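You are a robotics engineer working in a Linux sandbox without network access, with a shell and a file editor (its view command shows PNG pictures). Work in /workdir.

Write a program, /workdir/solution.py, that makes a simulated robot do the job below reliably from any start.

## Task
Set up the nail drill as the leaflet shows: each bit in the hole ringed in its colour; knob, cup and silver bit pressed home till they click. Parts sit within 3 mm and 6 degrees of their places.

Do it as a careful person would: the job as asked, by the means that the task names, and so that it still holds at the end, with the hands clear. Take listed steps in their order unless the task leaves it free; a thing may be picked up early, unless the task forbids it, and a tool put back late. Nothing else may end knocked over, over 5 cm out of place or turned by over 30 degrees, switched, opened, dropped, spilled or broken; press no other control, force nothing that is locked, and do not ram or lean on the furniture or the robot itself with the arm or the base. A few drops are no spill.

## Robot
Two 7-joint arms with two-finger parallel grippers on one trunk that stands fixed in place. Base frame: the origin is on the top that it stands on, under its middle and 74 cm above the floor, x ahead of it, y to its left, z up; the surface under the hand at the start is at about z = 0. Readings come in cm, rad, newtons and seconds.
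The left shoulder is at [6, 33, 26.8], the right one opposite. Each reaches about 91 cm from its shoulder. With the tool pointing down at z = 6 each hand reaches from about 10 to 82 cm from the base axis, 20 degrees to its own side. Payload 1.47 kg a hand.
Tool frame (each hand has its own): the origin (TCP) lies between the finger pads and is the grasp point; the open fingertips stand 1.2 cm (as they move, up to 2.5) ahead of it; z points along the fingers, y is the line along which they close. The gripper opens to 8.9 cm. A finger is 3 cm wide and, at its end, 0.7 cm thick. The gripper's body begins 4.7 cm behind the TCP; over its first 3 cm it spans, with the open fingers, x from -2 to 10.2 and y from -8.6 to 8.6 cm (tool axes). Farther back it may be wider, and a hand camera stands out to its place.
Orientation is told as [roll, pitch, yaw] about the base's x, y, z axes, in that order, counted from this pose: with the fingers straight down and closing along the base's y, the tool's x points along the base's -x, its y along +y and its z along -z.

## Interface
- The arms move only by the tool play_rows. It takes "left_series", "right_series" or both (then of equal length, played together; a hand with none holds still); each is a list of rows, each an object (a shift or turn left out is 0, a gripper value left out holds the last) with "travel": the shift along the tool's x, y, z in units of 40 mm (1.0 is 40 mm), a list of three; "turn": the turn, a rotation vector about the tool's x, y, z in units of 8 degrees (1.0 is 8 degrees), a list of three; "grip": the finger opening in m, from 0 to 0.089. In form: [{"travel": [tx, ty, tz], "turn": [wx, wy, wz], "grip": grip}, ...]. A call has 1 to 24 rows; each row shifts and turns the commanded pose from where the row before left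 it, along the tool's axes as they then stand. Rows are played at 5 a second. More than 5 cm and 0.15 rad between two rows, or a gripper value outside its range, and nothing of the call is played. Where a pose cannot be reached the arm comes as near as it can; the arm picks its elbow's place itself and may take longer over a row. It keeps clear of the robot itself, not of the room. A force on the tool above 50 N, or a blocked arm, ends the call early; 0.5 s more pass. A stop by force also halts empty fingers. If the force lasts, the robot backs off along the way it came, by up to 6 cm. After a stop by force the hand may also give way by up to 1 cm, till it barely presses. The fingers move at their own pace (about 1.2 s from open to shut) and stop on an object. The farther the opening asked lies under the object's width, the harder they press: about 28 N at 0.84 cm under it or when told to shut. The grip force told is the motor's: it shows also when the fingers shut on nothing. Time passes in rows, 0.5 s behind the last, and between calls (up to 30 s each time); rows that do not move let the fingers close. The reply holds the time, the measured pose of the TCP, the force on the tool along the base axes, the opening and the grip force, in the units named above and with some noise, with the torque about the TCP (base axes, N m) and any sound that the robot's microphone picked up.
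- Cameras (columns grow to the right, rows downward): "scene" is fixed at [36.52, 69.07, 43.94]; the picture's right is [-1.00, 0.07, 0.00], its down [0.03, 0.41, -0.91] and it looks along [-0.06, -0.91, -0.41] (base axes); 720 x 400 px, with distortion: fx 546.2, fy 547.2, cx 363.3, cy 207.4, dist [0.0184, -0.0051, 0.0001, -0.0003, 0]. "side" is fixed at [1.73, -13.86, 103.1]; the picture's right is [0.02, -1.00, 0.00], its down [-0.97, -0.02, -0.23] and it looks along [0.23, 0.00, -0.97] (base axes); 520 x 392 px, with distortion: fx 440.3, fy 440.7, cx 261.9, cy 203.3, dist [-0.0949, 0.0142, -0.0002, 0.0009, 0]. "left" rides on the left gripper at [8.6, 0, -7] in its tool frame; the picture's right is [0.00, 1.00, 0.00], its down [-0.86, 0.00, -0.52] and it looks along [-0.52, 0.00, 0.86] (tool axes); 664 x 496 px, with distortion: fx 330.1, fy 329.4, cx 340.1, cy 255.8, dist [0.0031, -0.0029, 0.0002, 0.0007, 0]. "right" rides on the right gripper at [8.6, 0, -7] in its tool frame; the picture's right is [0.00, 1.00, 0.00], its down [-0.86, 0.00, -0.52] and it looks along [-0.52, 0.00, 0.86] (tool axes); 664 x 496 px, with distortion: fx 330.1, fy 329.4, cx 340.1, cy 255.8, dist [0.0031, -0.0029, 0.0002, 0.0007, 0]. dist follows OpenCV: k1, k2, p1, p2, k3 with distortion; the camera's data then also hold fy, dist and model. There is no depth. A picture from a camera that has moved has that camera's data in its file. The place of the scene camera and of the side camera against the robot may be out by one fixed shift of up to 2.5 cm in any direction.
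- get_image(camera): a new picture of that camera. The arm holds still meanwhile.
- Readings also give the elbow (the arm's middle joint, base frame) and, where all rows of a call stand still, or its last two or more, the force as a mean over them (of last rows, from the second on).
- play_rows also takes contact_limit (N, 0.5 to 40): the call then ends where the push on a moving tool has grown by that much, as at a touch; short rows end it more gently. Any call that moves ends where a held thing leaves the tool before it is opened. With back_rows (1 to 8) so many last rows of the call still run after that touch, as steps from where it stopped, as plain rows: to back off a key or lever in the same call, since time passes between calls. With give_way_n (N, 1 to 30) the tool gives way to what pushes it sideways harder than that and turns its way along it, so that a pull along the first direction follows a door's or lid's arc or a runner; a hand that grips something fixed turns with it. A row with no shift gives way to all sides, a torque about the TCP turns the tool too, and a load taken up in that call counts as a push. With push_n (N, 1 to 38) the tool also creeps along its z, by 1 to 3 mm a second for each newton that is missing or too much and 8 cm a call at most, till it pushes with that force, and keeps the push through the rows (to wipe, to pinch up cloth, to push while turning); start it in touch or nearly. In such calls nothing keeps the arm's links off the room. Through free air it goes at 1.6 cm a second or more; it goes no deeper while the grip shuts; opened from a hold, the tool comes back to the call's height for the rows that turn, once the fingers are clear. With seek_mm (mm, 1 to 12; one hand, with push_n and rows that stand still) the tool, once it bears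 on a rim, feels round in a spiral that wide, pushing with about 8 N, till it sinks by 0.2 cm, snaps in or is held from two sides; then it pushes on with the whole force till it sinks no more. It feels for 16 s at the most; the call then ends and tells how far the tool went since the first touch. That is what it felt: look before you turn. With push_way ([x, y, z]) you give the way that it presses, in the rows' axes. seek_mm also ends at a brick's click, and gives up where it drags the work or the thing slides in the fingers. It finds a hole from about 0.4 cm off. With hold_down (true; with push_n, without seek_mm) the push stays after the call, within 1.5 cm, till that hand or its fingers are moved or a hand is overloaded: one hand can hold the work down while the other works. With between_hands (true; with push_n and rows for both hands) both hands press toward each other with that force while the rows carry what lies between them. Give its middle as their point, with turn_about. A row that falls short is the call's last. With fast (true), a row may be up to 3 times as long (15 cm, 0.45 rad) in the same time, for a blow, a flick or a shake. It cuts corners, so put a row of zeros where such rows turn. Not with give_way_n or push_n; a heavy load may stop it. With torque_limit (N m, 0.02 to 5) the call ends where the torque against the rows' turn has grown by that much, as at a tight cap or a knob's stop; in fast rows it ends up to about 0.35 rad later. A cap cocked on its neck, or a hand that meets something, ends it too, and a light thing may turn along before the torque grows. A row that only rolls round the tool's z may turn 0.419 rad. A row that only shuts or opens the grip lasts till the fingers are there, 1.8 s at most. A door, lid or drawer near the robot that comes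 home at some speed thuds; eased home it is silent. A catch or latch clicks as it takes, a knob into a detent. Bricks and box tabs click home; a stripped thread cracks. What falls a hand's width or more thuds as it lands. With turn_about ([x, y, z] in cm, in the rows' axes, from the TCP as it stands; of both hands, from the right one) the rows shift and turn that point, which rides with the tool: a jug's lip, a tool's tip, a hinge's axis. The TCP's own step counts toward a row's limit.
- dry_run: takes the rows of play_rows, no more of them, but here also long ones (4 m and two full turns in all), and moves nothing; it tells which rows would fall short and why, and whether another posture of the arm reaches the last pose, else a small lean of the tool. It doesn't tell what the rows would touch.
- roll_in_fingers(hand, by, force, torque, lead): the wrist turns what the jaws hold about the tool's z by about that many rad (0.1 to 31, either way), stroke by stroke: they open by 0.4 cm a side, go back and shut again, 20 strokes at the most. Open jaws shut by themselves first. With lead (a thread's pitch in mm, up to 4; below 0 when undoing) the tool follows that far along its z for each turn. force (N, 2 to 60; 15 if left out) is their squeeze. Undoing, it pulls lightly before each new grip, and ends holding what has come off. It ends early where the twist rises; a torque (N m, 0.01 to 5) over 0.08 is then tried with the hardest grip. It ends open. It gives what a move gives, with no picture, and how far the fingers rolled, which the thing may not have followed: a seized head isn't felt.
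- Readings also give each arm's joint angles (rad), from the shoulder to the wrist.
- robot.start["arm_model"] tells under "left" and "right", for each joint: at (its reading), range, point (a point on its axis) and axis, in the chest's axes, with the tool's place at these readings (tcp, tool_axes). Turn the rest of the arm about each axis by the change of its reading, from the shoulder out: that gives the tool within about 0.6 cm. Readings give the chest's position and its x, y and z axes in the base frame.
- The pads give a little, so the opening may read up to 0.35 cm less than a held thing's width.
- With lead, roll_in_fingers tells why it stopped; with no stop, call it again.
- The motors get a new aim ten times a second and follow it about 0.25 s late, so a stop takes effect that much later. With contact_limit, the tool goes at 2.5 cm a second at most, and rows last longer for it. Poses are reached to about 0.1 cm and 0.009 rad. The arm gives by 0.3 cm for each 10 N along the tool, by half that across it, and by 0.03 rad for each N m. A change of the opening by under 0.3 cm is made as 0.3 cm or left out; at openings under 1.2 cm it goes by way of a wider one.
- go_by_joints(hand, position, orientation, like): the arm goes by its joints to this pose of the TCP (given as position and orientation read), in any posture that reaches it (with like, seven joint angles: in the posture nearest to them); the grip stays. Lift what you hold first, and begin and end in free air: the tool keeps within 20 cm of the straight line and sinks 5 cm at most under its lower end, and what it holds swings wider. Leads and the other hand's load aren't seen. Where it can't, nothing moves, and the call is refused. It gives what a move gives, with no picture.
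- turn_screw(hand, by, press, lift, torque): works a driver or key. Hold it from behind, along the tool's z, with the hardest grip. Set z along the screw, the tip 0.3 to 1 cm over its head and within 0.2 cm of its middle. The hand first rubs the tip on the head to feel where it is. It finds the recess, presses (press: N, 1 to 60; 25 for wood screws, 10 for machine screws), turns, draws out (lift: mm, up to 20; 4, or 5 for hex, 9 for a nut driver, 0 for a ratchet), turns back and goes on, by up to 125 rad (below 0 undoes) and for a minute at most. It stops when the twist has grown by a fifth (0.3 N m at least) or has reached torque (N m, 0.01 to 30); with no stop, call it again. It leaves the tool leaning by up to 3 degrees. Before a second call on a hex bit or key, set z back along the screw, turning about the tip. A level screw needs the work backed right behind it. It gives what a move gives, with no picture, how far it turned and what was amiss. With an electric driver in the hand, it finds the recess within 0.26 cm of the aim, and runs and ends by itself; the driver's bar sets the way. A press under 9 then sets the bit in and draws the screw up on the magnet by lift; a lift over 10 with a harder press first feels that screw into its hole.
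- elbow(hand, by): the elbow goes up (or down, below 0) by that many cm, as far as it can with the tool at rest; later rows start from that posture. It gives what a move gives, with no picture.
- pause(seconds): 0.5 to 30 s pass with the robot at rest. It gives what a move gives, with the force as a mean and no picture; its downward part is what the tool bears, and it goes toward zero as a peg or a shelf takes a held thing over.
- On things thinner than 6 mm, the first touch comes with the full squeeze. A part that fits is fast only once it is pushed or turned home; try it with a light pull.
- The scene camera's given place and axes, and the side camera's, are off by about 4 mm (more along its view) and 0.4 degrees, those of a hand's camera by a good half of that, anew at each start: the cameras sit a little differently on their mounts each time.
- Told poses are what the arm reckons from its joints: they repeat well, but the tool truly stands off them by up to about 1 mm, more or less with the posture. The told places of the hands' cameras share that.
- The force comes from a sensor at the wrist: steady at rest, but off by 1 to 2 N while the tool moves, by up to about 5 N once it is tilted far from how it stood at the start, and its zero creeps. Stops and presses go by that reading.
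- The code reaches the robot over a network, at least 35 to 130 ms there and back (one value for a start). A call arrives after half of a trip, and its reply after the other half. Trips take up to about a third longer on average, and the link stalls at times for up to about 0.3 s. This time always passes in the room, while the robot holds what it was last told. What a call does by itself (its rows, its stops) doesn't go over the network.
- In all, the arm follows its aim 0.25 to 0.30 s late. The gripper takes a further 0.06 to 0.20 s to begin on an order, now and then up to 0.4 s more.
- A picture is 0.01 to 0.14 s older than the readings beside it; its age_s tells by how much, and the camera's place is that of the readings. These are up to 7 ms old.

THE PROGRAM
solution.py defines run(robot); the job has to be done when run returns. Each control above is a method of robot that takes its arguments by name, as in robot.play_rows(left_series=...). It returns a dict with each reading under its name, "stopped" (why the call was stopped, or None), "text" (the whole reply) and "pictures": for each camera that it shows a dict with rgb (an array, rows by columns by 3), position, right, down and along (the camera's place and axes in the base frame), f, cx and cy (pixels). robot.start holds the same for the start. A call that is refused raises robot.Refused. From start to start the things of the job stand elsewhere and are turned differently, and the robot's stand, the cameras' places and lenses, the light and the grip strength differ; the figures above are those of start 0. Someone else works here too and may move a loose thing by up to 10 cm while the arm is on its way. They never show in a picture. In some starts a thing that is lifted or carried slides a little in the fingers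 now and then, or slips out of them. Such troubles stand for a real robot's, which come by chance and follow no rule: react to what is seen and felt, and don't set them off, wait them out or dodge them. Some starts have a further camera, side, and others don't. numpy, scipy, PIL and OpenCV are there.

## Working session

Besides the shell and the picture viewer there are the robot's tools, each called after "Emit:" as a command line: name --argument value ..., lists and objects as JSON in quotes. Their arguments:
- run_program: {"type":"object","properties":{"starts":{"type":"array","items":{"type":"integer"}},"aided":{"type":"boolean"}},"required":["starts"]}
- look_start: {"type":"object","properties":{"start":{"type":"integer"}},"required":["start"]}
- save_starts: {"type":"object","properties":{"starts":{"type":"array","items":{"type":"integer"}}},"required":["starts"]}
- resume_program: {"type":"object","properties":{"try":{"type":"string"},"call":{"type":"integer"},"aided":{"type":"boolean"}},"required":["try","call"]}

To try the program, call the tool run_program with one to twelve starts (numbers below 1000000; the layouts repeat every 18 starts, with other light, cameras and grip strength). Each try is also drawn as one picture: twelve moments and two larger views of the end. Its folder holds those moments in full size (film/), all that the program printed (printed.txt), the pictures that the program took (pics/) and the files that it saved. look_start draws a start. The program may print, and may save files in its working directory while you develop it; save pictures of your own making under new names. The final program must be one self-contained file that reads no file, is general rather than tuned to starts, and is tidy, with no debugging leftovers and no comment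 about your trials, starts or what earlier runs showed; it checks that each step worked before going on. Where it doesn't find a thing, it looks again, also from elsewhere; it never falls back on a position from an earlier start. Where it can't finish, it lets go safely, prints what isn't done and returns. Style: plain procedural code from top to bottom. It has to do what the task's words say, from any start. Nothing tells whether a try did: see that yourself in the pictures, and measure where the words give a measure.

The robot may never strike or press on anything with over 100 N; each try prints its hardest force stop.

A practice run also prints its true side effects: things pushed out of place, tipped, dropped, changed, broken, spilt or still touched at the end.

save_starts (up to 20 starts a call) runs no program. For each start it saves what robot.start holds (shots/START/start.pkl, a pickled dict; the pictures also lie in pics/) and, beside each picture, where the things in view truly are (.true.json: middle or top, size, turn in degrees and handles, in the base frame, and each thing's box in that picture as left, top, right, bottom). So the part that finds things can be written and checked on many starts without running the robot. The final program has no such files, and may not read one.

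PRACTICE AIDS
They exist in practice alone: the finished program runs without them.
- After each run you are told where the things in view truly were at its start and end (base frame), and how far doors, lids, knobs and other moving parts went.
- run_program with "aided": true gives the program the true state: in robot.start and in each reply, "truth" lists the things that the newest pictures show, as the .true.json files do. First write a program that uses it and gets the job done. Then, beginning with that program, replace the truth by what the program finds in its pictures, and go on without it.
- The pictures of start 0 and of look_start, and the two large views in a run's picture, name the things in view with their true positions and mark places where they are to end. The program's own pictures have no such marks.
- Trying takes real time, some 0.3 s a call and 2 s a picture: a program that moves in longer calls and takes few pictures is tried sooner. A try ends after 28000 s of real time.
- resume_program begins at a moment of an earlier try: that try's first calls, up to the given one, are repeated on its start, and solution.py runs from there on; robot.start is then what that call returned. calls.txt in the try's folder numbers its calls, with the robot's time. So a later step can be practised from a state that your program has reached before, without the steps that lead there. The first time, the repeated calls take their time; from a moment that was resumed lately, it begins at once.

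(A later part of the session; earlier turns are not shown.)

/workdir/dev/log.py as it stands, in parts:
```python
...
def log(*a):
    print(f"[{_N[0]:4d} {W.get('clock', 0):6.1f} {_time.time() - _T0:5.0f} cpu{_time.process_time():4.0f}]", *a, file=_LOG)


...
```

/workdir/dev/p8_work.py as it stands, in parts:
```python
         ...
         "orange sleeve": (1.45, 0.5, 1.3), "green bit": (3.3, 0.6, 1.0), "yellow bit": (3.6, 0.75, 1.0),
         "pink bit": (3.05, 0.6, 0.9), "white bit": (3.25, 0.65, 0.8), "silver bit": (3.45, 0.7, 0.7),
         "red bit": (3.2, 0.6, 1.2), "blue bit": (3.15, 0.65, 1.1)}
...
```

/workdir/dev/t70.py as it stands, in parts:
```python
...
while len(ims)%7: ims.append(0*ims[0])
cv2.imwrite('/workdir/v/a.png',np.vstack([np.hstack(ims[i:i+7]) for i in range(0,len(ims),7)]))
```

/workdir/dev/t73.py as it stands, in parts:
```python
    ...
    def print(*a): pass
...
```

```bash
cd /workdir && cat dev/p3_plan.py
```

```text
# ---------------------------------------------------------------- what is in the way

def slab(pose, size, rounding=0.0):
    """A box with rounded upright edges that stands on the pose's origin."""
    half = np.array(size, float) / 2
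    return np.r_[inv(pose @ frame(half * Z))[:3].ravel(), half, rounding]


def post(foot, head, radius):
    axis = np.subtract(head, foot)
    return slab(axis_frame(foot, axis), (2 * radius, 2 * radius, np.linalg.norm(axis)), radius)


TRUNK = [post((-0.7, 0, 0), (-0.7, 0, 5.2), 5.4), post((-0.7, 0, 5), (-0.7, 0, 7), 4.2),
         slab(frame((-2.2, 0, 6.8)), (19.6, 5.6, 3.8), 0.5), post((-0.5, 0, 9), (-17, 0, 70), 2.2),
         post((-6.2, 0, 30), (-17, 0, 70), 5),
         slab(frame((-15, 0, 64)), (20, 26, 22), 3)]
TRUNK += [part for y in (-33, 33) for part in (post((6, y, 0), (6, y, 17), 4.8), post((6, y, 0), (6, y, 1.4), 6.5),
                                               slab(frame((-1, y, 0)), (6, 6, 8)))]
# The zones round the arms' columns that the robot keeps its hands out of.
KEEP_OUT = [zone for y in (-33, 33) for zone in (slab(frame((4.65, y, 3.15)), (20, 14, 6.8), 7),
                                                 post((6.7, y, 3.15), (6.7, y, 17), 6))]


def gaps(points, slabs):
    """The distance from each point to the nearest slab."""
    slabs = np.array(slabs, np.float32)
    flat = points.reshape(-1, 3).astype(np.float32)
    x, y, z = (np.abs(flat @ slabs[:, 4 * i:4 * i + 3].T + slabs[:, 4 * i + 3]) - slabs[:, 12 + i] for i in range(3))
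    x, y = x + slabs[:, 15], y + slabs[:, 15]
    side = np.sqrt(np.maximum(x, 0) ** 2 + np.maximum(y, 0) ** 2) + np.minimum(np.maximum(x, y), 0) - slabs[:, 15]
    gap = np.sqrt(np.maximum(side, 0) ** 2 + np.maximum(z, 0) ** 2) + np.minimum(np.maximum(side, z), 0)
    return gap.min(1).reshape(points.shape[:-1])


def obstacles(skip=()):
    """The trunk, the wall and the things that are known, as slabs."""
    slabs = TRUNK + KEEP_OUT + W["walls"]
    for name, pose in list(W["at"].items()) + [(name, W["tool"][hand] @ grip) for hand, (name, grip) in W["held"].items()]:
        if name not in skip:
            slabs += slabs_of(name, pose)
    return slabs


def hand_slabs(tool, width):
    """A hand with its fingers and its camera, as slabs."""
    slabs = [slab(tool @ frame((0, 0, -21)), (7, 12, 16.4), 3), slab(tool @ frame((-4.4, 0, -14)), (3.8, 6, 7), 1),
             slab(tool @ frame((9, 0, -10.8)), (5, 4, 5.8), 1), slab(tool @ frame((5, 0, -11.7)), (5, 2.2, 3.2), 1)]
    for finger in finger_poses(width):
        joints = apply(tool @ finger, [(0, -4.2, 0.9), (0, -6, 2.8), (0, -7.6, 5 - 0.08 * width - 0.013 * width ** 2)])
        slabs += slabs_of("finger", tool @ finger) + [post(joints[0], joints[1], 1.4), post(joints[1], joints[2], 1.5)]
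    return slabs


def occluders(skip=()):
    """What can hide a thing from a camera."""
    return TRUNK + [one for name, pose in W["at"].items() if name not in skip for one in slabs_of(name, pose)]


def other_hand(hand):
    return HANDS[1 - HANDS.index(hand)]


FINGER_SWEEP = 2.6


def robot_balls(hand, q):
    """Centres and radii of the balls that cover an arm with its open hand."""
    links = link_poses(hand, q)
    balls = np.vstack([BODY_BALLS, [(0, y, z, FINGER_SWEEP) for y in (-5.5, 5.5) for z in (-4.5, -0.5)]])
    centres = np.concatenate([arm_balls(hand, links), apply(links[:, 6] @ W["arm"][hand]["tool"], balls[:, :3])], 1)
    return centres, np.r_[ARM_BALLS[:, 4], balls[:, 3]]


def ball_gaps(centres, radii, others, other_radii):
    apart = np.sum(centres ** 2, -1)[..., None] + np.sum(others ** 2, -1)[..., None, :]
    apart -= 2 * centres @ np.swapaxes(others, -1, -2)
    return (np.sqrt(np.maximum(apart, 0)) - radii[:, None] - other_radii).min((-1, -2))


def arm_room(hand, q, slabs, other=None):
    """The least gap of the arm's links to things, to the other arm and to its own hand."""
    centres, radii = robot_balls(hand, q)
    link = np.r_[ARM_BALLS[:, 0], np.full(len(radii) - len(ARM_BALLS), 7)]
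    moving, near, far = (link > 2) & (link < 7), link < 4, (link > 5) & (radii != FINGER_SWEEP)
    room = (np.minimum(gaps(centres[:, moving], slabs), centres[:, moving, 2]) - radii[moving]).min(1)
    room = np.minimum(room, 1.5 * ball_gaps(centres[:, far], radii[far], centres[:, near], radii[near]) - 2.3)
    others, other_radii = robot_balls(other_hand(hand), W["q"][other_hand(hand)] if other is None else other)
    return np.minimum(room, ball_gaps(centres, radii, others.reshape(-1, 3), np.tile(other_radii, len(others))) - 2)


def hand_gaps(tools, width, slabs):
    """The least gaps of the gripper's body and of the fingers at many tool poses."""
    balls = hand_balls(width)
    slabs = np.array(slabs)
    near = [gaps(tools[:, :3, 3], [one]).min() < 24 for one in slabs]
    centres = apply(tools, balls[:, :3])
    gap = np.minimum(gaps(centres, slabs[near]) if any(near) else 9, centres[..., 2] + 0.15) - balls[:, 3]
    return gap[:, :len(BODY_BALLS)].min(1), gap[:, len(BODY_BALLS):].min(1)


def free_room(hand, q, slabs):
    """The least gap of the arm, the hand and its load."""
    tools = tool_poses(hand, q)
    room = np.minimum(arm_room(hand, q, slabs) - 1, np.minimum(*hand_gaps(tools, W["width"][hand], slabs)))
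    if W["held"].get(hand):
        name, grip = W["held"][hand]
        points = apply(tools @ grip, model(name)["skin"])
        room = np.minimum(room, np.minimum(gaps(points, slabs), points[..., 2]).min(1) - 0.5)
    return room


# ---------------------------------------------------------------- planning

def hand_costs(paths, width, slabs):
    """How cramped the hand is along each path of tool poses; infinite where it does not fit."""
    high, low = paths[:, 0], paths[:, 1]
    rise = high[:, :3, 3] - low[:, :3, 3]
    tools = np.stack([high, low] + [shifted(low, step) for step in (rise / 2, 1.5 * unit(rise), 0.6 * Z)], 1)
    body, fingers = (gap.reshape(len(paths), -1) for gap in hand_gaps(tools.reshape(-1, 4, 4), width, slabs))
    start, body, fingers = np.minimum(body[:, 0], fingers[:, 0]), body.min(1), fingers.min(1)
    cost = 3 * np.sum(np.clip([1 - body / 2.5, 1 - fingers / 0.5], 0, 9) ** 2, 0) + np.clip(3 - start, 0, 3) / 2
    return np.where((body > 0.4) & (fingers > 0.05) & (start > 1.2), cost, np.inf)


def postures(hand, paths, slabs, other=None):
    """For each path of tool poses, the cost of the best posture that follows it, and that posture at its start."""
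    low, high = W["arm"][hand]["range"]
    guesses = first_guesses(hand, paths[:, -1])
    guesses = np.concatenate([guesses, np.tile(W["q"][hand], (len(paths), 1, 1))], 1)
    count = guesses.shape[1]
    q, index = guesses.reshape(-1, 7), np.arange(len(paths) * count)
    cost, refused = np.zeros(len(q)), np.reshape(W["refused"][hand], (-1, 7))
    for step in range(paths.shape[1]):
        before = q
        q, arrived = solve(hand, paths[index // count, -1 - step], q, 7 if step else 16)
        arrived &= (np.abs(q - before).max(1) < 0.9) | (step == 0)
        q, index, cost = q[arrived], index[arrived], cost[arrived]
        if not len(q):
            break
        room = arm_room(hand, q, slabs, other)
        strain = np.sum(np.clip(1 - np.minimum(q - low, high - q) / 0.4, 0, 1) ** 2, 1) * 3
        strain += np.clip(1 - room / 5, 0, 1) ** 2 * 4 + 0.25 * np.abs(q[:, 2]) + 0.15 * np.abs(q[:, 4])
        strain += np.clip(0.95 - q[:, 3], 0, 1) * 3 + np.clip(0.35 - np.abs(q[:, 5]), 0, 1) * 4
        strain += 8 * (np.linalg.norm((q[:, None] - refused)[..., :6], axis=2) < 0.4).any(1)
        fits = (room > 1.0) & (q[:, 3] > 0.5)
        q, index, cost = q[fits], index[fits], np.maximum(cost, strain)[fits]
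        if not len(q):
            break
    costs, found = np.full(len(paths) * count, np.inf), np.zeros((len(paths) * count, 7))
    costs[index], found[index] = cost + (0.2 if hand in W["held"] else 0.06) * np.linalg.norm(q - W["q"][hand], axis=1), q
    best = costs.reshape(-1, count).argmin(1) + count * np.arange(len(paths))
    return costs[best], found[best]


def sweep(a, b):
    return np.linspace(a, b, 2 + int(np.abs(b - a).sum() / 0.07))


def route_aims(hand, ends, slabs, lane):
    """Postures for a search to head for: the ends, lifts from them, earlier ones, and ever wider random ones."""
    dice, count, tools = W["dice"], 300, tool_poses(hand, ends)
    lifts = np.array([[3 * Z, 7 * Z, -7 * tool[:3, 2], 16 * Z] for tool in tools]).transpose(1, 0, 2).reshape(-1, 3)
    yield from ends
    yield from solve(hand, shifted(np.tile(tools, (4, 1, 1)), lifts), np.tile(ends, (4, 1)), 8)[0]
    if not np.isfinite(lane):
        yield from np.repeat([W["park"].get(hand, ends[0])] + W["been"][hand][:-7:-1], 2, 0)
    for reach in (0.5, 0.7, 0.9, 1.2) if not np.isfinite(lane) else (0.1, 0.3, 0.6):
        share = np.clip(dice.uniform(-0.4, 1.4, (count, 1)), 0, 1)
        aims = ends[0] + share * (ends[1] - ends[0])
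        aims += dice.normal(-0.2 * np.eye(7)[1], reach, (count, 7)) * (dice.random((count, 7)) < 0.6)
        aims = np.clip(aims, *(W["arm"][hand]["range"] + [[0.15], [-0.15]]))
        if np.isfinite(lane):
            poses = tool_poses(hand, aims)
            poses[:, :3, 3] = (1 - share) * tools[0, :3, 3] + share * tools[1, :3, 3] + dice.normal(0, lane / 2 + 2, (count, 3))
            poses[:, 2, 3] = tools[:, 2, 3].max() + lane * dice.uniform(-0.5, 0.7, count)
            aims = solve(hand, poses, aims, 8)[0]
        yield from np.repeat(aims[(free_room(hand, aims, slabs) > 3) & (aims[:, 3] > 0.6)][:50], 2, 0)


def off_lane(places, ends):
    """How far places lie above the higher end of a straight way, or well to its side."""
    way = ends[1, :2] - ends[0, :2]
    along = np.clip((places[:, :2] - ends[0, :2]) @ way / (way @ way + 1e-6), 0, 1)
    aside = np.linalg.norm(places[:, :2] - ends[0, :2] - along[:, None] * way, axis=1)
    return np.maximum(places[:, 2] - ends[:, 2].max(), (aside - 6) / 2)


def route(hand, goal):
    """Postures that lead to the goal through free air, or None; a load is carried as low and straight as can be."""
    for margin, lane in ((2.2, 3.5), (1.8, 9), (1.5, 18)) * (hand in W["held"]) + ((2.5, np.inf), (1.5, np.inf)):
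        way = find_way(hand, goal, margin, lane)
        if way is not None:
            return way
    return None


def find_way(hand, goal, margin, lane):
    """Grows a tree of free moves from either end until they meet."""
    ends, slabs = np.array([W["q"][hand], goal]), obstacles(W["held"].get(hand, ())[:1])
    end_room, end_places = free_room(hand, ends, slabs) - 0.3, tool_poses(hand, ends)[:, :3, 3]
    if end_room[1] < -0.8:
        return None
    refused = np.reshape(W["refused"][hand], (-1, 7))
    berth = np.minimum(0.6, 0.9 * np.linalg.norm(ends[:, None] - refused, axis=2).min(0))

    def advance(a, b):
        steps = sweep(a, b)
        for first in range(0, len(steps), 30):
            q = steps[first:first + 30]
            need = np.minimum(margin, (end_room + 4 * np.linalg.norm(q[:, None] - ends, axis=2)).min(1))
            shunned = (np.linalg.norm(q[:, None] - refused, axis=2) < berth).any(1)
            shunned |= off_lane(tool_poses(hand, q)[:, :3, 3], end_places) > lane
            tight = np.flatnonzero((free_room(hand, q, slabs) < need) | shunned)
            if len(tight):
                return steps[int(0.7 * max(0, first + tight[0] - 1))], False
        return b, True

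    def grow(tree, aim):
        way = min(tree, key=lambda way: np.linalg.norm((way[-1] - aim) * (1, 1, 0.8, 1, 0.5, 0.6, 0.3)))
        q, arrived = advance(way[-1], aim)
        if arrived or np.abs(q - way[-1]).max() > 0.04:
            tree.append(way + [q])
        return arrived

    trees = [[ends[0]]], [[goal]]
    for count, aim in enumerate(route_aims(hand, ends, slabs, lane)):
        one, other = trees[count % 2], trees[1 - count % 2]
        grow(one, aim)
        if grow(other, one[-1][-1]):
            way, short = trees[0][-1] + trees[1][-1][-2::-1], [0]
            while short[-1] < len(way) - 1:
                skips = (i for i in range(len(way) - 1, short[-1] + 1, -1) if advance(way[short[-1]], way[i])[1])
                short.append(next(skips, short[-1] + 1))
            return [way[i] for i in short[1:]]
    return None


# ---------------------------------------------------------------- moving

class Trouble(Exception):
    """A step did not work; its text says why."""


def note(reply):
    """Takes over the readings of a reply."""
    for hand in HANDS:
        turn = Rotation.from_euler("xyz", reply[hand + "_orientation"]).as_matrix() @ TOOL_DOWN
        W["tool"][hand] = frame(reply[hand + "_position"], turn)
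        W["q"][hand] = np.array(reply[hand + "_joint angles"])
        W["width"][hand] = float(np.clip(reply[hand + "_width"], 0, OPEN))
    heard = reply.get("text", "").partition("heard:")[2].partition("\n")[0]
    W["clicks"] += "snap" in heard or "click" in heard
    return reply


def rows_between(a, b, step):
    count = int(np.ceil(max(np.linalg.norm(b[:3, 3] - a[:3, 3]) / step,
                            np.linalg.norm(turn_between(a, b)) / min(0.13, step / 12), 1)))
    rows = []
    for i in range(count):
        change = inv(between(a, b, i / count)) @ between(a, b, (i + 1) / count)
        rows.append({"travel": (change[:3, 3] / 4).tolist(),
                     "turn": (turn_between(np.eye(4), change) / np.radians(8)).tolist()})
    return rows


def play(hand, rows, **options):
    """Plays rows until they end or something stops them."""
    for first in range(0, len(rows), 24):
        reply = note(W["robot"].play_rows(**{hand + "_series": rows[first:first + 24]}, **options))
        if reply["stopped"]:
            break
    return reply


def move(hand, *legs, **options):
    """Straight moves; each leg is a tool pose and the length of its rows. To fall short counts as a stop."""
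    rows, pose = [], W["tool"][hand]
    for goal, step in legs:
        rows += rows_between(pose, goal, step)
        pose = goal
    reply = play(hand, rows, **options)
    tool = W["tool"][hand]
    missed = np.linalg.norm(tool[:3, 3] - pose[:3, 3]) > 0.25 or np.linalg.norm(turn_between(tool, pose)) > 0.03
    if missed and "out of reach" in reply["text"] and not reply["stopped"]:
        W["refused"][hand].append(W["q"][hand])
        reply = {**play(hand, rows_between(pose, tool, 1.5)), "stopped": "out of reach"}
    return reply


def set_width(hand, width):
    return play(hand, [{"grip": float(np.clip(width, 0, OPEN)) / 100}])


def swing(hand, goal, halvings=3):
    """One move by joints, halved where the tool would stray from its straight line or the arm refuses it."""
    q = sweep(W["q"][hand], goal)
    tools = tool_poses(hand, q)
    places = tools[:, :3, 3]
    stray = np.linalg.norm(places - np.linspace(places[0], places[-1], len(q)), axis=1).max()
    if not halvings or stray < 15 and places[:, 2].min() > min(places[0, 2], places[-1, 2]) - 3:
        angles = Rotation.from_matrix(tools[-1, :3, :3] @ TOOL_DOWN).as_euler("xyz")
        try:
            reply = note(W["robot"].go_by_joints(hand=hand, position=places[-1].tolist(), orientation=angles.tolist(),
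                                                 like=goal.tolist()))
            if reply["stopped"]:
                raise Trouble(f"the {hand} arm was stopped on its way: {reply['stopped']}")
            if np.abs(W["q"][hand] - goal).max() < 0.7:
                return True
            halvings = 0
        except W["robot"].Refused:
            pass
        if not halvings:
            W["refused"][hand].append(goal)
            return False
    middle = q[np.argmax(np.minimum(np.abs(q[:, 5]), 0.4) - 3 * np.linspace(-0.5, 0.5, len(q)) ** 2)]
    return swing(hand, middle, halvings - 1) and swing(hand, goal, halvings - 1)


def travel(hand, goal):
    """Brings an arm through free air to a posture."""
    there = np.abs(tool_poses(hand, goal)[0] - W["tool"][hand])
    if np.abs(goal - W["q"][hand]).max() < 0.15 and there[:3, 3].max() < 0.25 and there[:3, :3].max() < 0.02:
        return
    for _ in range(4):
        way = route(hand, goal)
        if way is None:
            break
        W["been"][hand] += [W["q"][hand]] + way[:-1]
        if all(swing(hand, q) for q in way):
            return
        if np.abs(W["q"][hand] - goal).max() < 0.3:
            break
    raise Trouble(f"the {hand} arm has no free way")
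```

Emit:
run_program --starts '[100,101,102,103,104,105]'

```text
start 100: the program ran to its end; ended at 863 s after 542 calls; force stops 0; side effects: none; picture: runs/030_start100/film.png
truly, at the start (base frame, cm): bit block middle [11.8, 19.7, 1.7], turned 22.0 degrees; green bullet bit middle [31.6, 24.1, 3.0], turned 84.0 degrees; yellow barrel bit middle [32.6, 33.7, 2.8], turned 84.0 degrees; pink cone bit middle [31.0, 17.8, 2.8], turned 84.0 degrees; blue ball bit middle [48.6, -0.9, 0.4], turned 15.0 degrees; white flame bit middle [31.3, 21.0, 2.8], turned 84.0 degrees; red drum bit middle [52.8, 31.3, 0.6], turned -52.0 degrees; wire brush middle [30.6, 14.7, 3.7], turned 84.0 degrees; orange sanding sleeve middle [25.1, -23.2, 1.0], turned 6.0 degrees; orange sanding sleeve middle [46.6, -30.5, 1.0], turned -159.0 degrees; purple sanding sleeve middle [32.0, -46.0, 1.0], turned 104.0 degrees; purple sanding sleeve middle [34.2, -40.7, 1.0], turned 163.0 degrees; clear hood middle [45.2, 15.0, 2.8], turned -75.0 degrees; drill handpiece middle [39.5, -33.8, 1.8], turned 14.0 degrees; speed knob middle [14.5, 3.0, 0.9], turned 87.0 degrees; charging cup middle [16.6, -20.6, 1.8], turned -26.0 degrees
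truly, at the end (base frame, cm): bit block middle [32.5, -1.3, 6.1], turned -90.0 degrees; green bullet bit middle [34.1, 4.4, 7.3], turned -179.0 degrees; yellow barrel bit middle [33.9, 1.5, 7.1], turned 90.0 degrees; pink cone bit middle [34.0, -1.3, 7.1], turned 45.0 degrees; white flame bit middle [30.9, 1.5, 7.1], turned 90.0 degrees; red drum bit middle [31.0, -1.3, 6.8], turned 49.0 degrees; wire brush middle [26.5, 5.0, 6.3], turned 90.0 degrees; orange sanding sleeve middle [34.0, -4.2, 7.4], turned 143.0 degrees; orange sanding sleeve middle [34.0, -7.0, 7.4], turned -143.0 degrees; purple sanding sleeve middle [31.0, -7.1, 7.4], turned 100.0 degrees; purple sanding sleeve middle [31.0, -4.1, 7.4], turned 124.0 degrees; clear hood middle [32.5, -1.2, 7.8], turned -90.0 degrees; drill handpiece middle [32.9, -13.5, 10.6], turned -144.0 degrees; speed knob middle [26.7, -13.6, 5.9], turned 84.0 degrees; charging cup middle [32.9, -13.6, 6.4], turned -38.0 degrees; silver carbide bit middle [32.9, -13.5, 17.0], turned 73.0 degrees
the block has to be taken anew
The nail drill is set up.

start 101: the program ran to its end; ended at 795 s after 519 calls; force stops 0; side effects: none; picture: runs/030_start101/film.png
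truly, at the start (base frame, cm): bit block middle [44.5, 12.1, 1.7], turned -109.0 degrees; green bullet bit middle [34.5, 23.3, 3.0], turned 90.0 degrees; yellow barrel bit middle [34.5, 32.9, 2.8], turned 90.0 degrees; pink cone bit middle [34.5, 16.9, 2.8], turned 90.0 degrees; blue ball bit middle [18.6, 9.2, 0.4], turned -160.0 degrees; white flame bit middle [34.5, 20.1, 2.8], turned 90.0 degrees; red drum bit middle [20.0, 30.3, 0.6], turned 79.0 degrees; wire brush middle [34.5, 13.8, 3.7], turned 90.0 degrees; orange sanding sleeve middle [47.3, -39.9, 1.0], turned -51.0 degrees; orange sanding sleeve middle [18.0, -12.4, 1.0], turned 94.0 degrees; purple sanding sleeve middle [40.1, -38.9, 1.0], turned -135.0 degrees; purple sanding sleeve middle [35.2, -43.0, 1.0], turned -38.0 degrees; clear hood middle [51.2, 27.4, 2.8], turned -159.0 degrees; drill handpiece middle [43.9, -18.0, 1.8], turned -7.0 degrees; speed knob middle [40.2, -32.7, 0.9], turned -119.0 degrees; charging cup middle [29.8, -24.5, 1.8], turned -74.0 degrees
truly, at the end (base frame, cm): bit block middle [32.5, -1.4, 6.1], turned -90.0 degrees; yellow barrel bit middle [34.0, 1.4, 7.1], turned 90.0 degrees; pink cone bit middle [33.9, -1.4, 7.1], turned 44.0 degrees; blue ball bit middle [31.1, 4.4, 6.8], turned -130.0 degrees; white flame bit middle [31.1, 1.5, 7.1], turned 89.0 degrees; red drum bit middle [31.0, -1.5, 6.8], turned 107.0 degrees; wire brush middle [26.6, 4.8, 6.3], turned 90.0 degrees; orange sanding sleeve middle [34.0, -7.2, 7.4], turned 30.0 degrees; orange sanding sleeve middle [34.0, -4.3, 7.4], turned 120.0 degrees; purple sanding sleeve middle [31.0, -7.1, 7.4], turned 29.0 degrees; purple sanding sleeve middle [31.0, -4.3, 7.4], turned -107.0 degrees; clear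 hood middle [32.6, -1.4, 7.8], turned -90.0 degrees; drill handpiece middle [32.8, -13.8, 10.6], turned -124.0 degrees; speed knob middle [26.6, -13.7, 5.9], turned -160.0 degrees; charging cup middle [32.8, -13.8, 6.4], turned -68.0 degrees; silver carbide bit middle [32.8, -13.8, 17.0], turned -178.0 degrees
The nail drill is set up.

start 102: the program ran to its end; ended at 1346 s after 753 calls; force stops 0; side effects: none; picture: runs/030_start102/film.png
truly, at the start (base frame, cm): bit block middle [30.8, 24.3, 1.7], turned 64.0 degrees; green bullet bit middle [26.5, 5.2, 3.0], turned -177.0 degrees; yellow barrel bit middle [16.9, 4.7, 2.8], turned -177.0 degrees; pink cone bit middle [32.9, 5.6, 2.8], turned -177.0 degrees; blue ball bit middle [20.5, -5.7, 0.4], turned 43.0 degrees; white flame bit middle [29.7, 5.4, 2.8], turned -177.0 degrees; red drum bit middle [14.3, -5.2, 0.6], turned 53.0 degrees; wire brush middle [36.0, 5.7, 3.7], turned -177.0 degrees; orange sanding sleeve middle [69.3, 10.1, 1.0], turned 86.0 degrees; orange sanding sleeve middle [67.2, -23.8, 1.0], turned 92.0 degrees; purple sanding sleeve middle [58.4, 19.3, 1.0], turned -110.0 degrees; purple sanding sleeve middle [49.1, -10.6, 1.0], turned 94.0 degrees; clear hood middle [40.9, -23.4, 2.8], turned -12.0 degrees; drill handpiece middle [85.0, 7.9, 1.8], turned 88.0 degrees; speed knob middle [47.6, 14.2, 0.9], turned 119.0 degrees; charging cup middle [77.7, 15.4, 1.8], turned 176.0 degrees
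truly, at the end (base frame, cm): bit block middle [51.2, 2.4, 6.1], turned -1.0 degrees; green bullet bit middle [45.5, 3.9, 7.3], turned -131.0 degrees; yellow barrel bit middle [48.2, 3.8, 7.1], turned 111.0 degrees; pink cone bit middle [51.1, 3.8, 7.1], turned -139.0 degrees; blue ball bit middle [45.3, 0.9, 6.8], turned 165.0 degrees; white flame bit middle [48.2, 0.9, 7.1], turned 133.0 degrees; red drum bit middle [51.1, 0.8, 6.8], turned -174.0 degrees; wire brush middle [44.9, -3.5, 6.3], turned 134.0 degrees; orange sanding sleeve middle [56.9, 3.8, 7.4], turned 179.0 degrees; orange sanding sleeve middle [54.2, 3.9, 7.4], turned 120.0 degrees; purple sanding sleeve middle [54.1, 0.9, 7.4], turned -44.0 degrees; purple sanding sleeve middle [57.0, 0.8, 7.4], turned 167.0 degrees; clear hood middle [51.2, 2.3, 7.8], turned -1.0 degrees; drill handpiece middle [63.4, 2.4, 10.6], turned -57.0 degrees; speed knob middle [63.3, -3.6, 5.9], turned -172.0 degrees; charging cup middle [63.4, 2.5, 6.4], turned -53.0 degrees
stopped with the block: stopped in row 6 (right hand): the held thing left the tool; the commanded pose is now the measured one
stopped with the blue bit: stopped in row 3 (left hand): the held thing left the tool; the commanded pose is now the measured one
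the purple sleeve 1 is not where it was
the purple sleeve 1 has to be taken anew
the brush is not where it was
the cup has to be taken anew
the handpiece has to be taken anew
The nail drill is set up.

start 103: the program ran to its end; ended at 955 s after 575 calls; force stops 0; side effects: none; picture: runs/030_start103/film.png
truly, at the start (base frame, cm): bit block middle [8.6, 10.6, 1.7], turned 178.0 degrees; green bullet bit middle [29.5, 18.3, 3.0], turned 90.0 degrees; yellow barrel bit middle [29.5, 27.9, 2.8], turned 90.0 degrees; pink cone bit middle [29.5, 11.9, 2.8], turned 90.0 degrees; blue ball bit middle [14.1, 24.0, 0.4], turned 92.0 degrees; white flame bit middle [29.5, 15.1, 2.8], turned 90.0 degrees; red drum bit middle [7.2, 19.4, 0.6], turned 83.0 degrees; wire brush middle [29.5, 8.8, 3.7], turned 90.0 degrees; orange sanding sleeve middle [18.0, -35.6, 1.0], turned 23.0 degrees; orange sanding sleeve middle [44.6, -26.2, 1.0], turned 24.0 degrees; purple sanding sleeve middle [39.2, -21.8, 1.0], turned -113.0 degrees; purple sanding sleeve middle [29.5, -49.8, 1.0], turned -155.0 degrees; clear hood middle [46.9, 22.3, 2.8], turned -55.0 degrees; drill handpiece middle [29.2, -34.4, 1.8], turned -26.0 degrees; speed knob middle [44.1, -14.6, 0.9], turned -50.0 degrees; charging cup middle [11.1, -18.5, 1.8], turned 19.0 degrees
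truly, at the end (base frame, cm): bit block middle [27.5, -6.2, 6.1], turned -90.0 degrees; pink cone bit middle [29.0, -6.2, 7.1], turned 45.0 degrees; white flame bit middle [26.0, -3.2, 7.1], turned 89.0 degrees; red drum bit middle [26.0, -6.2, 6.8], turned -47.0 degrees; wire brush middle [21.5, 0.1, 6.3], turned 92.0 degrees; orange sanding sleeve middle [29.0, -9.1, 7.4], turned -52.0 degrees; orange sanding sleeve middle [29.0, -11.9, 7.4], turned 43.0 degrees; purple sanding sleeve middle [26.0, -12.0, 7.4], turned -19.0 degrees; purple sanding sleeve middle [26.0, -9.0, 7.4], turned -61.0 degrees; clear hood middle [27.5, -6.2, 7.8], turned -90.0 degrees; drill handpiece middle [27.7, -18.4, 10.6], turned -146.0 degrees; speed knob middle [21.5, -18.4, 5.9], turned -73.0 degrees; charging cup middle [27.7, -18.4, 6.4], turned -33.0 degrees; silver carbide bit middle [27.7, -18.4, 17.0], turned 42.0 degrees; handpiece rest middle [29.8, -33.1, 0.7], turned -116.0 degrees
the knob is watched by one camera only
the cup has to be taken anew
The nail drill is set up.

start 104: the program ran to its end; ended at 944 s after 576 calls; force stops 0; side effects: none; picture: runs/030_start104/film.png
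truly, at the start (base frame, cm): bit block middle [11.1, 55.7, 1.7], turned 151.0 degrees; green bullet bit middle [33.5, 54.8, 3.0], turned 84.0 degrees; yellow barrel bit middle [34.5, 64.4, 2.8], turned 84.0 degrees; pink cone bit middle [32.8, 48.5, 2.8], turned 84.0 degrees; blue ball bit middle [51.9, 61.1, 0.4], turned 20.0 degrees; white flame bit middle [33.2, 51.7, 2.8], turned 84.0 degrees; red drum bit middle [42.3, 58.6, 0.6], turned 166.0 degrees; wire brush middle [32.5, 45.4, 3.7], turned 84.0 degrees; orange sanding sleeve middle [46.2, 30.1, 1.0], turned -77.0 degrees; orange sanding sleeve middle [23.7, -15.9, 1.0], turned -76.0 degrees; purple sanding sleeve middle [33.1, -8.3, 1.0], turned 163.0 degrees; purple sanding sleeve middle [18.8, 34.2, 1.0], turned -96.0 degrees; clear hood middle [18.2, 69.4, 2.8], turned -172.0 degrees; drill handpiece middle [42.2, 0.8, 1.8], turned 33.0 degrees; speed knob middle [31.2, -1.3, 0.9], turned -27.0 degrees; charging cup middle [12.0, 13.2, 1.8], turned -8.0 degrees
truly, at the end (base frame, cm): bit block middle [32.5, 28.7, 6.1], turned -90.0 degrees; green bullet bit middle [34.0, 34.5, 7.3], turned 158.0 degrees; yellow barrel bit middle [33.9, 31.7, 7.1], turned 0.0 degrees; pink cone bit middle [33.9, 28.8, 7.1], turned -21.0 degrees; red drum bit middle [31.1, 28.8, 6.8], turned -100.0 degrees; wire brush middle [26.5, 34.9, 6.3], turned 112.0 degrees; orange sanding sleeve middle [34.0, 22.9, 7.4], turned -89.0 degrees; orange sanding sleeve middle [34.0, 25.8, 7.4], turned -38.0 degrees; purple sanding sleeve middle [31.0, 25.9, 7.4], turned 124.0 degrees; purple sanding sleeve middle [31.0, 22.9, 7.4], turned -162.0 degrees; clear hood middle [32.6, 28.7, 7.8], turned 90.0 degrees; drill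 handpiece middle [32.8, 16.5, 10.6], turned 77.0 degrees; speed knob middle [26.6, 16.4, 5.9], turned -69.0 degrees; charging cup middle [32.8, 16.4, 6.4], turned -48.0 degrees; silver carbide bit middle [32.9, 16.5, 17.0], turned 43.0 degrees; bit strip middle [33.6, 56.5, 1.0], turned -96.0 degrees
The nail drill is set up.

start 105: the program ran to its end; ended at 859 s after 555 calls; force stops 0; side effects: none; picture: runs/030_start105/film.png
truly, at the start (base frame, cm): bit block middle [18.4, 0.1, 1.7], turned -87.0 degrees; green bullet bit middle [38.9, 26.2, 3.0], turned 102.0 degrees; yellow barrel bit middle [36.9, 35.6, 2.8], turned 102.0 degrees; pink cone bit middle [40.3, 20.0, 2.8], turned 102.0 degrees; blue ball bit middle [54.0, 22.8, 0.4], turned 7.0 degrees; white flame bit middle [39.6, 23.1, 2.8], turned 102.0 degrees; red drum bit middle [45.1, 3.9, 0.6], turned 0.0 degrees; wire brush middle [40.9, 16.9, 3.7], turned 102.0 degrees; orange sanding sleeve middle [41.6, -0.7, 1.0], turned 154.0 degrees; orange sanding sleeve middle [20.3, -23.8, 1.0], turned 72.0 degrees; purple sanding sleeve middle [28.4, -36.9, 1.0], turned 118.0 degrees; purple sanding sleeve middle [28.0, -21.9, 1.0], turned -162.0 degrees; clear hood middle [20.3, 22.5, 2.8], turned -39.0 degrees; drill handpiece middle [38.7, -30.2, 1.8], turned -2.0 degrees; speed knob middle [43.3, -15.9, 0.9], turned 63.0 degrees; charging cup middle [46.1, -23.0, 1.8], turned -88.0 degrees
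truly, at the end (base frame, cm): bit block middle [32.1, -1.5, 6.1], turned -92.0 degrees; yellow barrel bit middle [33.7, 1.4, 7.1], turned 67.0 degrees; pink cone bit middle [33.6, -1.5, 7.1], turned -47.0 degrees; white flame bit middle [30.7, 1.4, 7.1], turned 65.0 degrees; red drum bit middle [30.6, -1.4, 6.8], turned 90.0 degrees; wire brush middle [26.3, 4.9, 6.3], turned 65.0 degrees; orange sanding sleeve middle [33.3, -7.3, 7.4], turned 94.0 degrees; orange sanding sleeve middle [33.4, -4.4, 7.4], turned 97.0 degrees; purple sanding sleeve middle [30.5, -4.3, 7.4], turned 157.0 degrees; purple sanding sleeve middle [30.3, -7.2, 7.4], turned -110.0 degrees; clear hood middle [32.1, -1.4, 7.8], turned -92.0 degrees; drill handpiece middle [31.9, -13.7, 10.6], turned -125.0 degrees; speed knob middle [25.8, -13.5, 5.9], turned 118.0 degrees; charging cup middle [32.0, -13.7, 6.4], turned -91.0 degrees; silver carbide bit middle [31.9, -13.7, 17.0], turned -158.0 degrees
The nail drill is set up.
```

```bash
cd /workdir && ls runs/030_start102 | grep -v -E '^[vkc][0-9]' ; ls runs/030_start102/film; for s in 100 101 102 103 104 105; do echo == $s; grep -E "TROUBLE|REFUSED|END|aside|roll" runs/030_start$s/log.txt | cut -c1-170 | head -20; done
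```

```text
calls.txt
film
film.png
log.txt
pics
printed.txt
solution.py
00_0s.png
01_58s.png
02_101s.png
03_150s.png
04_219s.png
05_304s.png
06_470s.png
07_651s.png
08_845s.png
09_991s.png
10_1166s.png
11_1346s.png
== 100
[  41   86.2   157 cpu  32] aside block 0.9 [ 44.01 -11.97   3.56] z[ 0. -0. -1.] yaw90.1
[  47   99.2   177 cpu  33] TROUBLE the block has to be taken anew
[ 451  711.0  1120 cpu 114]    REFUSED go_by_joints it found no way there; nothing moved [ 0.5  -0.48  0.05  2.9   1.57  0.28 -0.24]
[ 452  712.4  1122 cpu 114]    REFUSED go_by_joints it found no way there; nothing moved [ 0.5  -0.48  0.05  2.9   1.57  0.28 -0.24]
[ 540  863.2  1427 cpu 129] END [] 0
== 101
[ 103  176.1   273 cpu  41]    REFUSED go_by_joints it found no way there; nothing moved [ 0.78 -0.61  0.41  3.   -1.13  0.43 -1.65]
[ 104  177.4   276 cpu  41]    REFUSED go_by_joints it found no way there; nothing moved [ 0.78 -0.61  0.41  3.   -1.13  0.43 -1.65]
[ 104  177.4   277 cpu  41]    REFUSED go_by_joints it found no way there; nothing moved [ 0.5  -0.6   0.58  2.92 -1.41  0.14 -1.52]
[ 516  795.4  1247 cpu 125] END [] 0
== 102
[  44   98.3   170 cpu  34] TROUBLE stopped with the block: stopped in row 6 (right hand): the held thing left the tool; the commanded pose is now the measured one
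[ 123  237.9   365 cpu  51] TROUBLE stopped with the blue bit: stopped in row 3 (left hand): the held thing left the tool; the commanded pose is now the measured one
[ 155  305.7   436 cpu  58]    REFUSED go_by_joints it found no way there; nothing moved [ 0.58  0.07 -0.04  2.29  0.92  0.66  1.4 ]
[ 158  315.2   450 cpu  60]    REFUSED go_by_joints it found no way there; nothing moved [ 0.13  0.07  0.71  1.95  0.35  2.96 -1.24]
[ 159  316.5   452 cpu  60]    REFUSED go_by_joints it found no way there; nothing moved [ 0.13  0.07  0.71  1.95  0.35  2.96 -1.24]
[ 160  317.6   453 cpu  60]    REFUSED go_by_joints it found no way there; nothing moved [ 0.13  0.07  0.71  1.95  0.35  2.96 -1.24]
[ 334  589.5   868 cpu 102] TROUBLE the purple sleeve 1 is not where it was
[ 365  651.3   981 cpu 126] aside purple sleeve 1 4.2 [28.18 -8.01  2.83] z[-0.24  0.01 -0.97] yaw-1.0
[ 371  670.7  1001 cpu 126] TROUBLE the purple sleeve 1 has to be taken anew
[ 530  919.7  1390 cpu 164] TROUBLE the brush is not where it was
[ 576 1007.4  1514 cpu 178] aside cup 3.1 [ 21.9  -11.98   3.15] z[-0.31 -0.   -0.95] yaw180.0
[ 582 1028.5  1550 cpu 186] TROUBLE the cup has to be taken anew
[ 593 1054.1  1599 cpu 199]    REFUSED go_by_joints it found no way there; nothing moved [ 0.86 -0.23 -0.65  2.73  1.07  1.1   1.39]
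[ 593 1054.1  1600 cpu 199]    REFUSED go_by_joints it found no way there; nothing moved [ 1.22 -0.13 -0.44  2.72  1.6   0.4   1.77]
[ 596 1065.4  1608 cpu 199]    REFUSED go_by_joints it found no way there; nothing moved [ 0.19  0.5   0.04  1.74  0.99  0.8  -2.32]
[ 628 1138.4  1762 cpu 209] aside handpiece 1.8 [31.96 -7.41  3.18] z[-0.   -0.71 -0.71] yaw-89.9
[ 630 1148.7  1780 cpu 215]    REFUSED go_by_joints it found no way there; nothing moved [ 0.25  0.27  0.31  2.33 -1.71 -0.58  0.84]
[ 630 1148.7  1780 cpu 215]    REFUSED go_by_joints it found no way there; nothing moved [ 0.29  0.35  0.31  2.16 -1.4  -0.24  0.68]
[ 638 1162.2  1794 cpu 215] TROUBLE the handpiece has to be taken anew
[ 718 1306.1  2015 cpu 245]    REFUSED go_by_joints it found no way there; nothing moved [ 1.5   0.49 -0.66  2.71  0.56 -1.29  0.22]
== 103
[  72  131.3   250 cpu  42]    REFUSED go_by_joints it found no way there; nothing moved [ 1.84 -1.12 -1.18  1.42  0.61  1.79 -0.89]
[ 443  728.9  1253 cpu 179]    REFUSED go_by_joints it found no way there; nothing moved [ 2.42 -0.56  1.03  2.91  2.04  0.3  -1.29]
[ 444  730.7  1255 cpu 179]    REFUSED go_by_joints it found no way there; nothing moved [ 2.42 -0.56  1.03  2.91  2.04  0.3  -1.29]
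[ 445  731.9  1256 cpu 179]    REFUSED go_by_joints it found no way there; nothing moved [ 2.42 -0.56  1.03  2.91  2.04  0.3  -1.29]
[ 446  733.1  1257 cpu 179]    REFUSED go_by_joints it found no way there; nothing moved [ 2.42 -0.56  1.03  2.91  2.04  0.3  -1.29]
[ 460  762.7  1288 cpu 182] aside cup 4.0 [41.93 -2.08  3.15] z[-0.22 -0.22 -0.95] yaw-135.0
[ 467  784.2  1321 cpu 190] TROUBLE the cup has to be taken anew
[ 512  870.4  1488 cpu 207]    REFUSED go_by_joints it found no way there; nothing moved [-0.11 -0.4   0.12  2.57 -0.78  0.55  0.07]
[ 569  954.8  1658 cpu 218] END [] 0
== 104
[  63  129.9   218 cpu  47]    REFUSED go_by_joints it found no way there; nothing moved [ 0.37 -0.06 -0.48  2.54  1.86 -0.3   1.92]
[  65  139.2   225 cpu  47]    REFUSED go_by_joints it found no way there; nothing moved [ 0.15 -0.59 -0.    2.87 -0.    0.86  1.73]
[  65  139.2   226 cpu  47]    REFUSED go_by_joints it found no way there; nothing moved [ 0.24 -0.38 -0.19  2.74  0.74  0.4   1.79]
[  65  139.2   227 cpu  47]    REFUSED go_by_joints it found no way there; nothing moved [ 0.3  -0.26 -0.3   2.66  1.18  0.13  1.83]
[ 354  579.8   915 cpu  99]    REFUSED go_by_joints it found no way there; nothing moved [ 0.67 -0.5  -0.33  2.81  1.07  0.43 -0.25]
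[ 355  581.3   917 cpu  99]    REFUSED go_by_joints it found no way there; nothing moved [ 0.67 -0.5  -0.33  2.81  1.07  0.43 -0.25]
[ 475  774.7  1195 cpu 124]    REFUSED go_by_joints it found no way there; nothing moved [ 1.18 -0.55 -0.56  3.    0.68 -0.1  -0.85]
[ 520  870.5  1415 cpu 133]    REFUSED go_by_joints it found no way there; nothing moved [ 0.77  0.14  0.24  2.61 -0.17 -0.62  0.04]
[ 568  943.6  1556 cpu 142] END [] 0
== 105
[  90  164.5   290 cpu  40]    REFUSED go_by_joints it found no way there; nothing moved [ 1.25 -0.19 -0.06  2.57 -0.91  0.73 -1.28]
[ 461  708.1  1120 cpu 111]    REFUSED go_by_joints it found no way there; nothing moved [-0.13 -0.16  0.25  2.65 -1.8  -0.42  0.25]
[ 462  710.6  1122 cpu 111]    REFUSED go_by_joints it found no way there; nothing moved [-0.13 -0.16  0.25  2.65 -1.8  -0.42  0.25]
[ 552  859.0  1393 cpu 131] END [] 0
```

View /workdir/runs/030_start102/film.png

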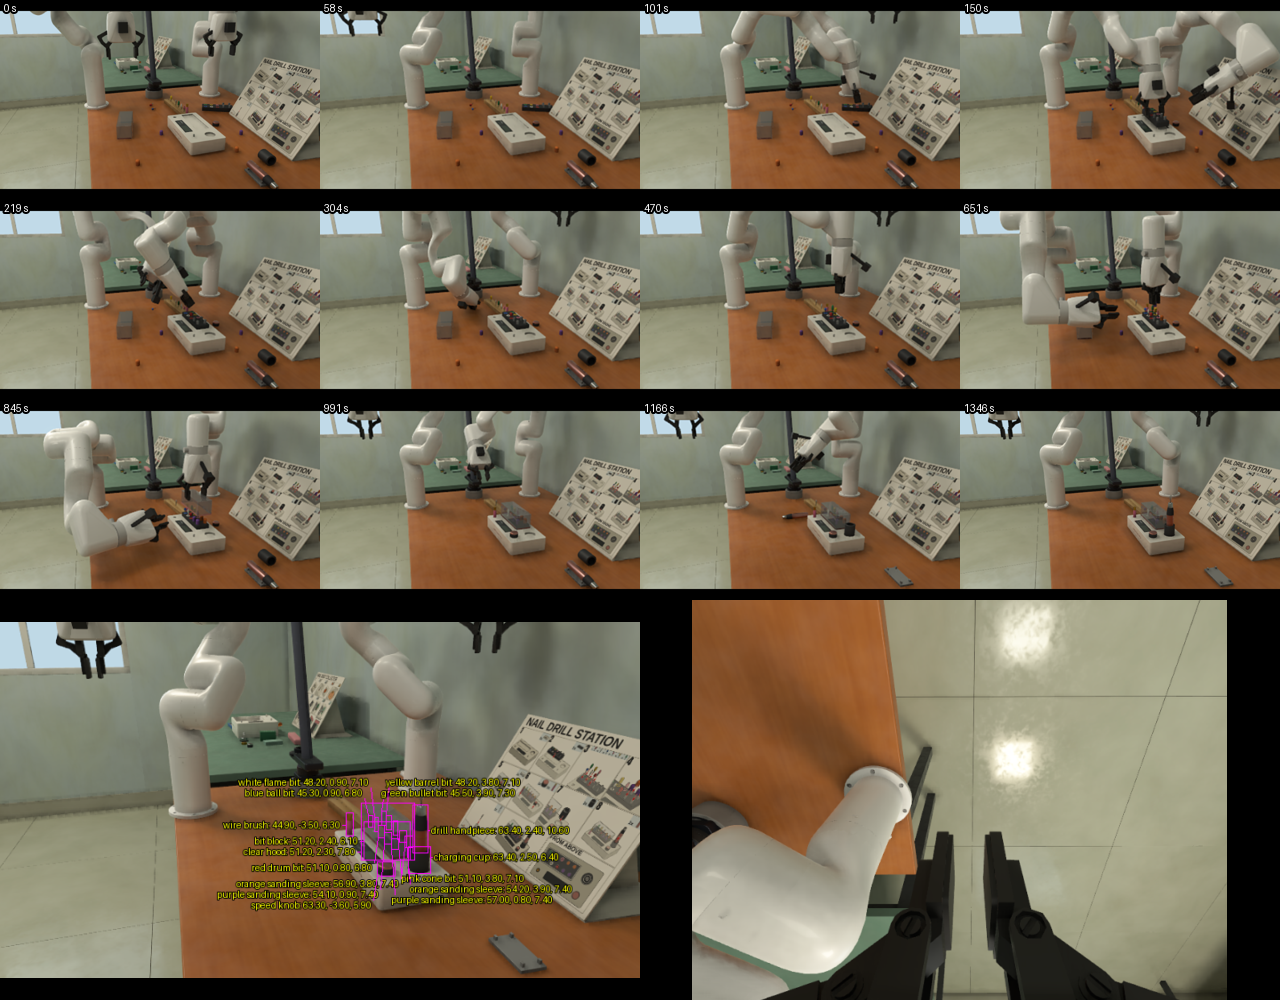

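```bash
cd /workdir && cat > dev/fin.py <<'E'
"""fin.py RUN : for each start the picture of the last sleeve (all bits seen), the hood and the silver bit; prints PLACED offsets"""
import sys,glob,re,cv2,numpy as np
rows=[]
for d in sorted(glob.glob(f'/workdir/runs/{sys.argv[1]}_start*')):
    L=open(d+'/log.txt').read().split('\n'); last={}
    for l in L:
        m=re.match(r'\[ *(\d+) .*?\] PLACED (.*?) ([\d.]+) \[(.*?)\] z\[(.*?)\]',l)
        if m: last[m[2]]=(int(m[1]),float(m[3]),np.array(m[4].split(),float),np.array(m[5].split(),float))
    print(d[-8:],len(last),'worst xy %.2f z %.2f tilt %.1f score %.2f'%(max(np.hypot(*v[2][:2]) for v in last.values()),max(v[2][2] for v in last.values()),max(np.degrees(np.arcsin(np.hypot(*v[3][:2]))) for v in last.values()),min(v[1] for v in last.values())))
    ims=[]
    for n in ('hood','silver bit'):
        im=cv2.imread(f'{d}/k{last[n][0]:04d}.jpg') if n in last else np.zeros((400,800,3),np.uint8)
        ims.append(cv2.resize(im,None,fx=0.8,fy=0.8))
    r=np.hstack(ims); cv2.putText(r,d[-3:],(4,40),0,0.8,(0,255,255),2); rows.append(r)
cv2.imwrite('/workdir/v/a.png',np.vstack(rows))
E
python3 dev/fin.py 030
```

```text
start100 17 worst xy 0.12 z 0.05 tilt 0.8 score 0.64
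start101 17 worst xy 0.09 z 0.07 tilt 1.1 score 0.64
start102 17 worst xy 0.39 z 0.13 tilt 4.9 score 0.54
start103 17 worst xy 0.11 z 0.09 tilt 0.8 score 0.67
start104 17 worst xy 0.08 z 0.06 tilt 1.3 score 0.63
start105 17 worst xy 0.09 z 0.07 tilt 1.3 score 0.69
```

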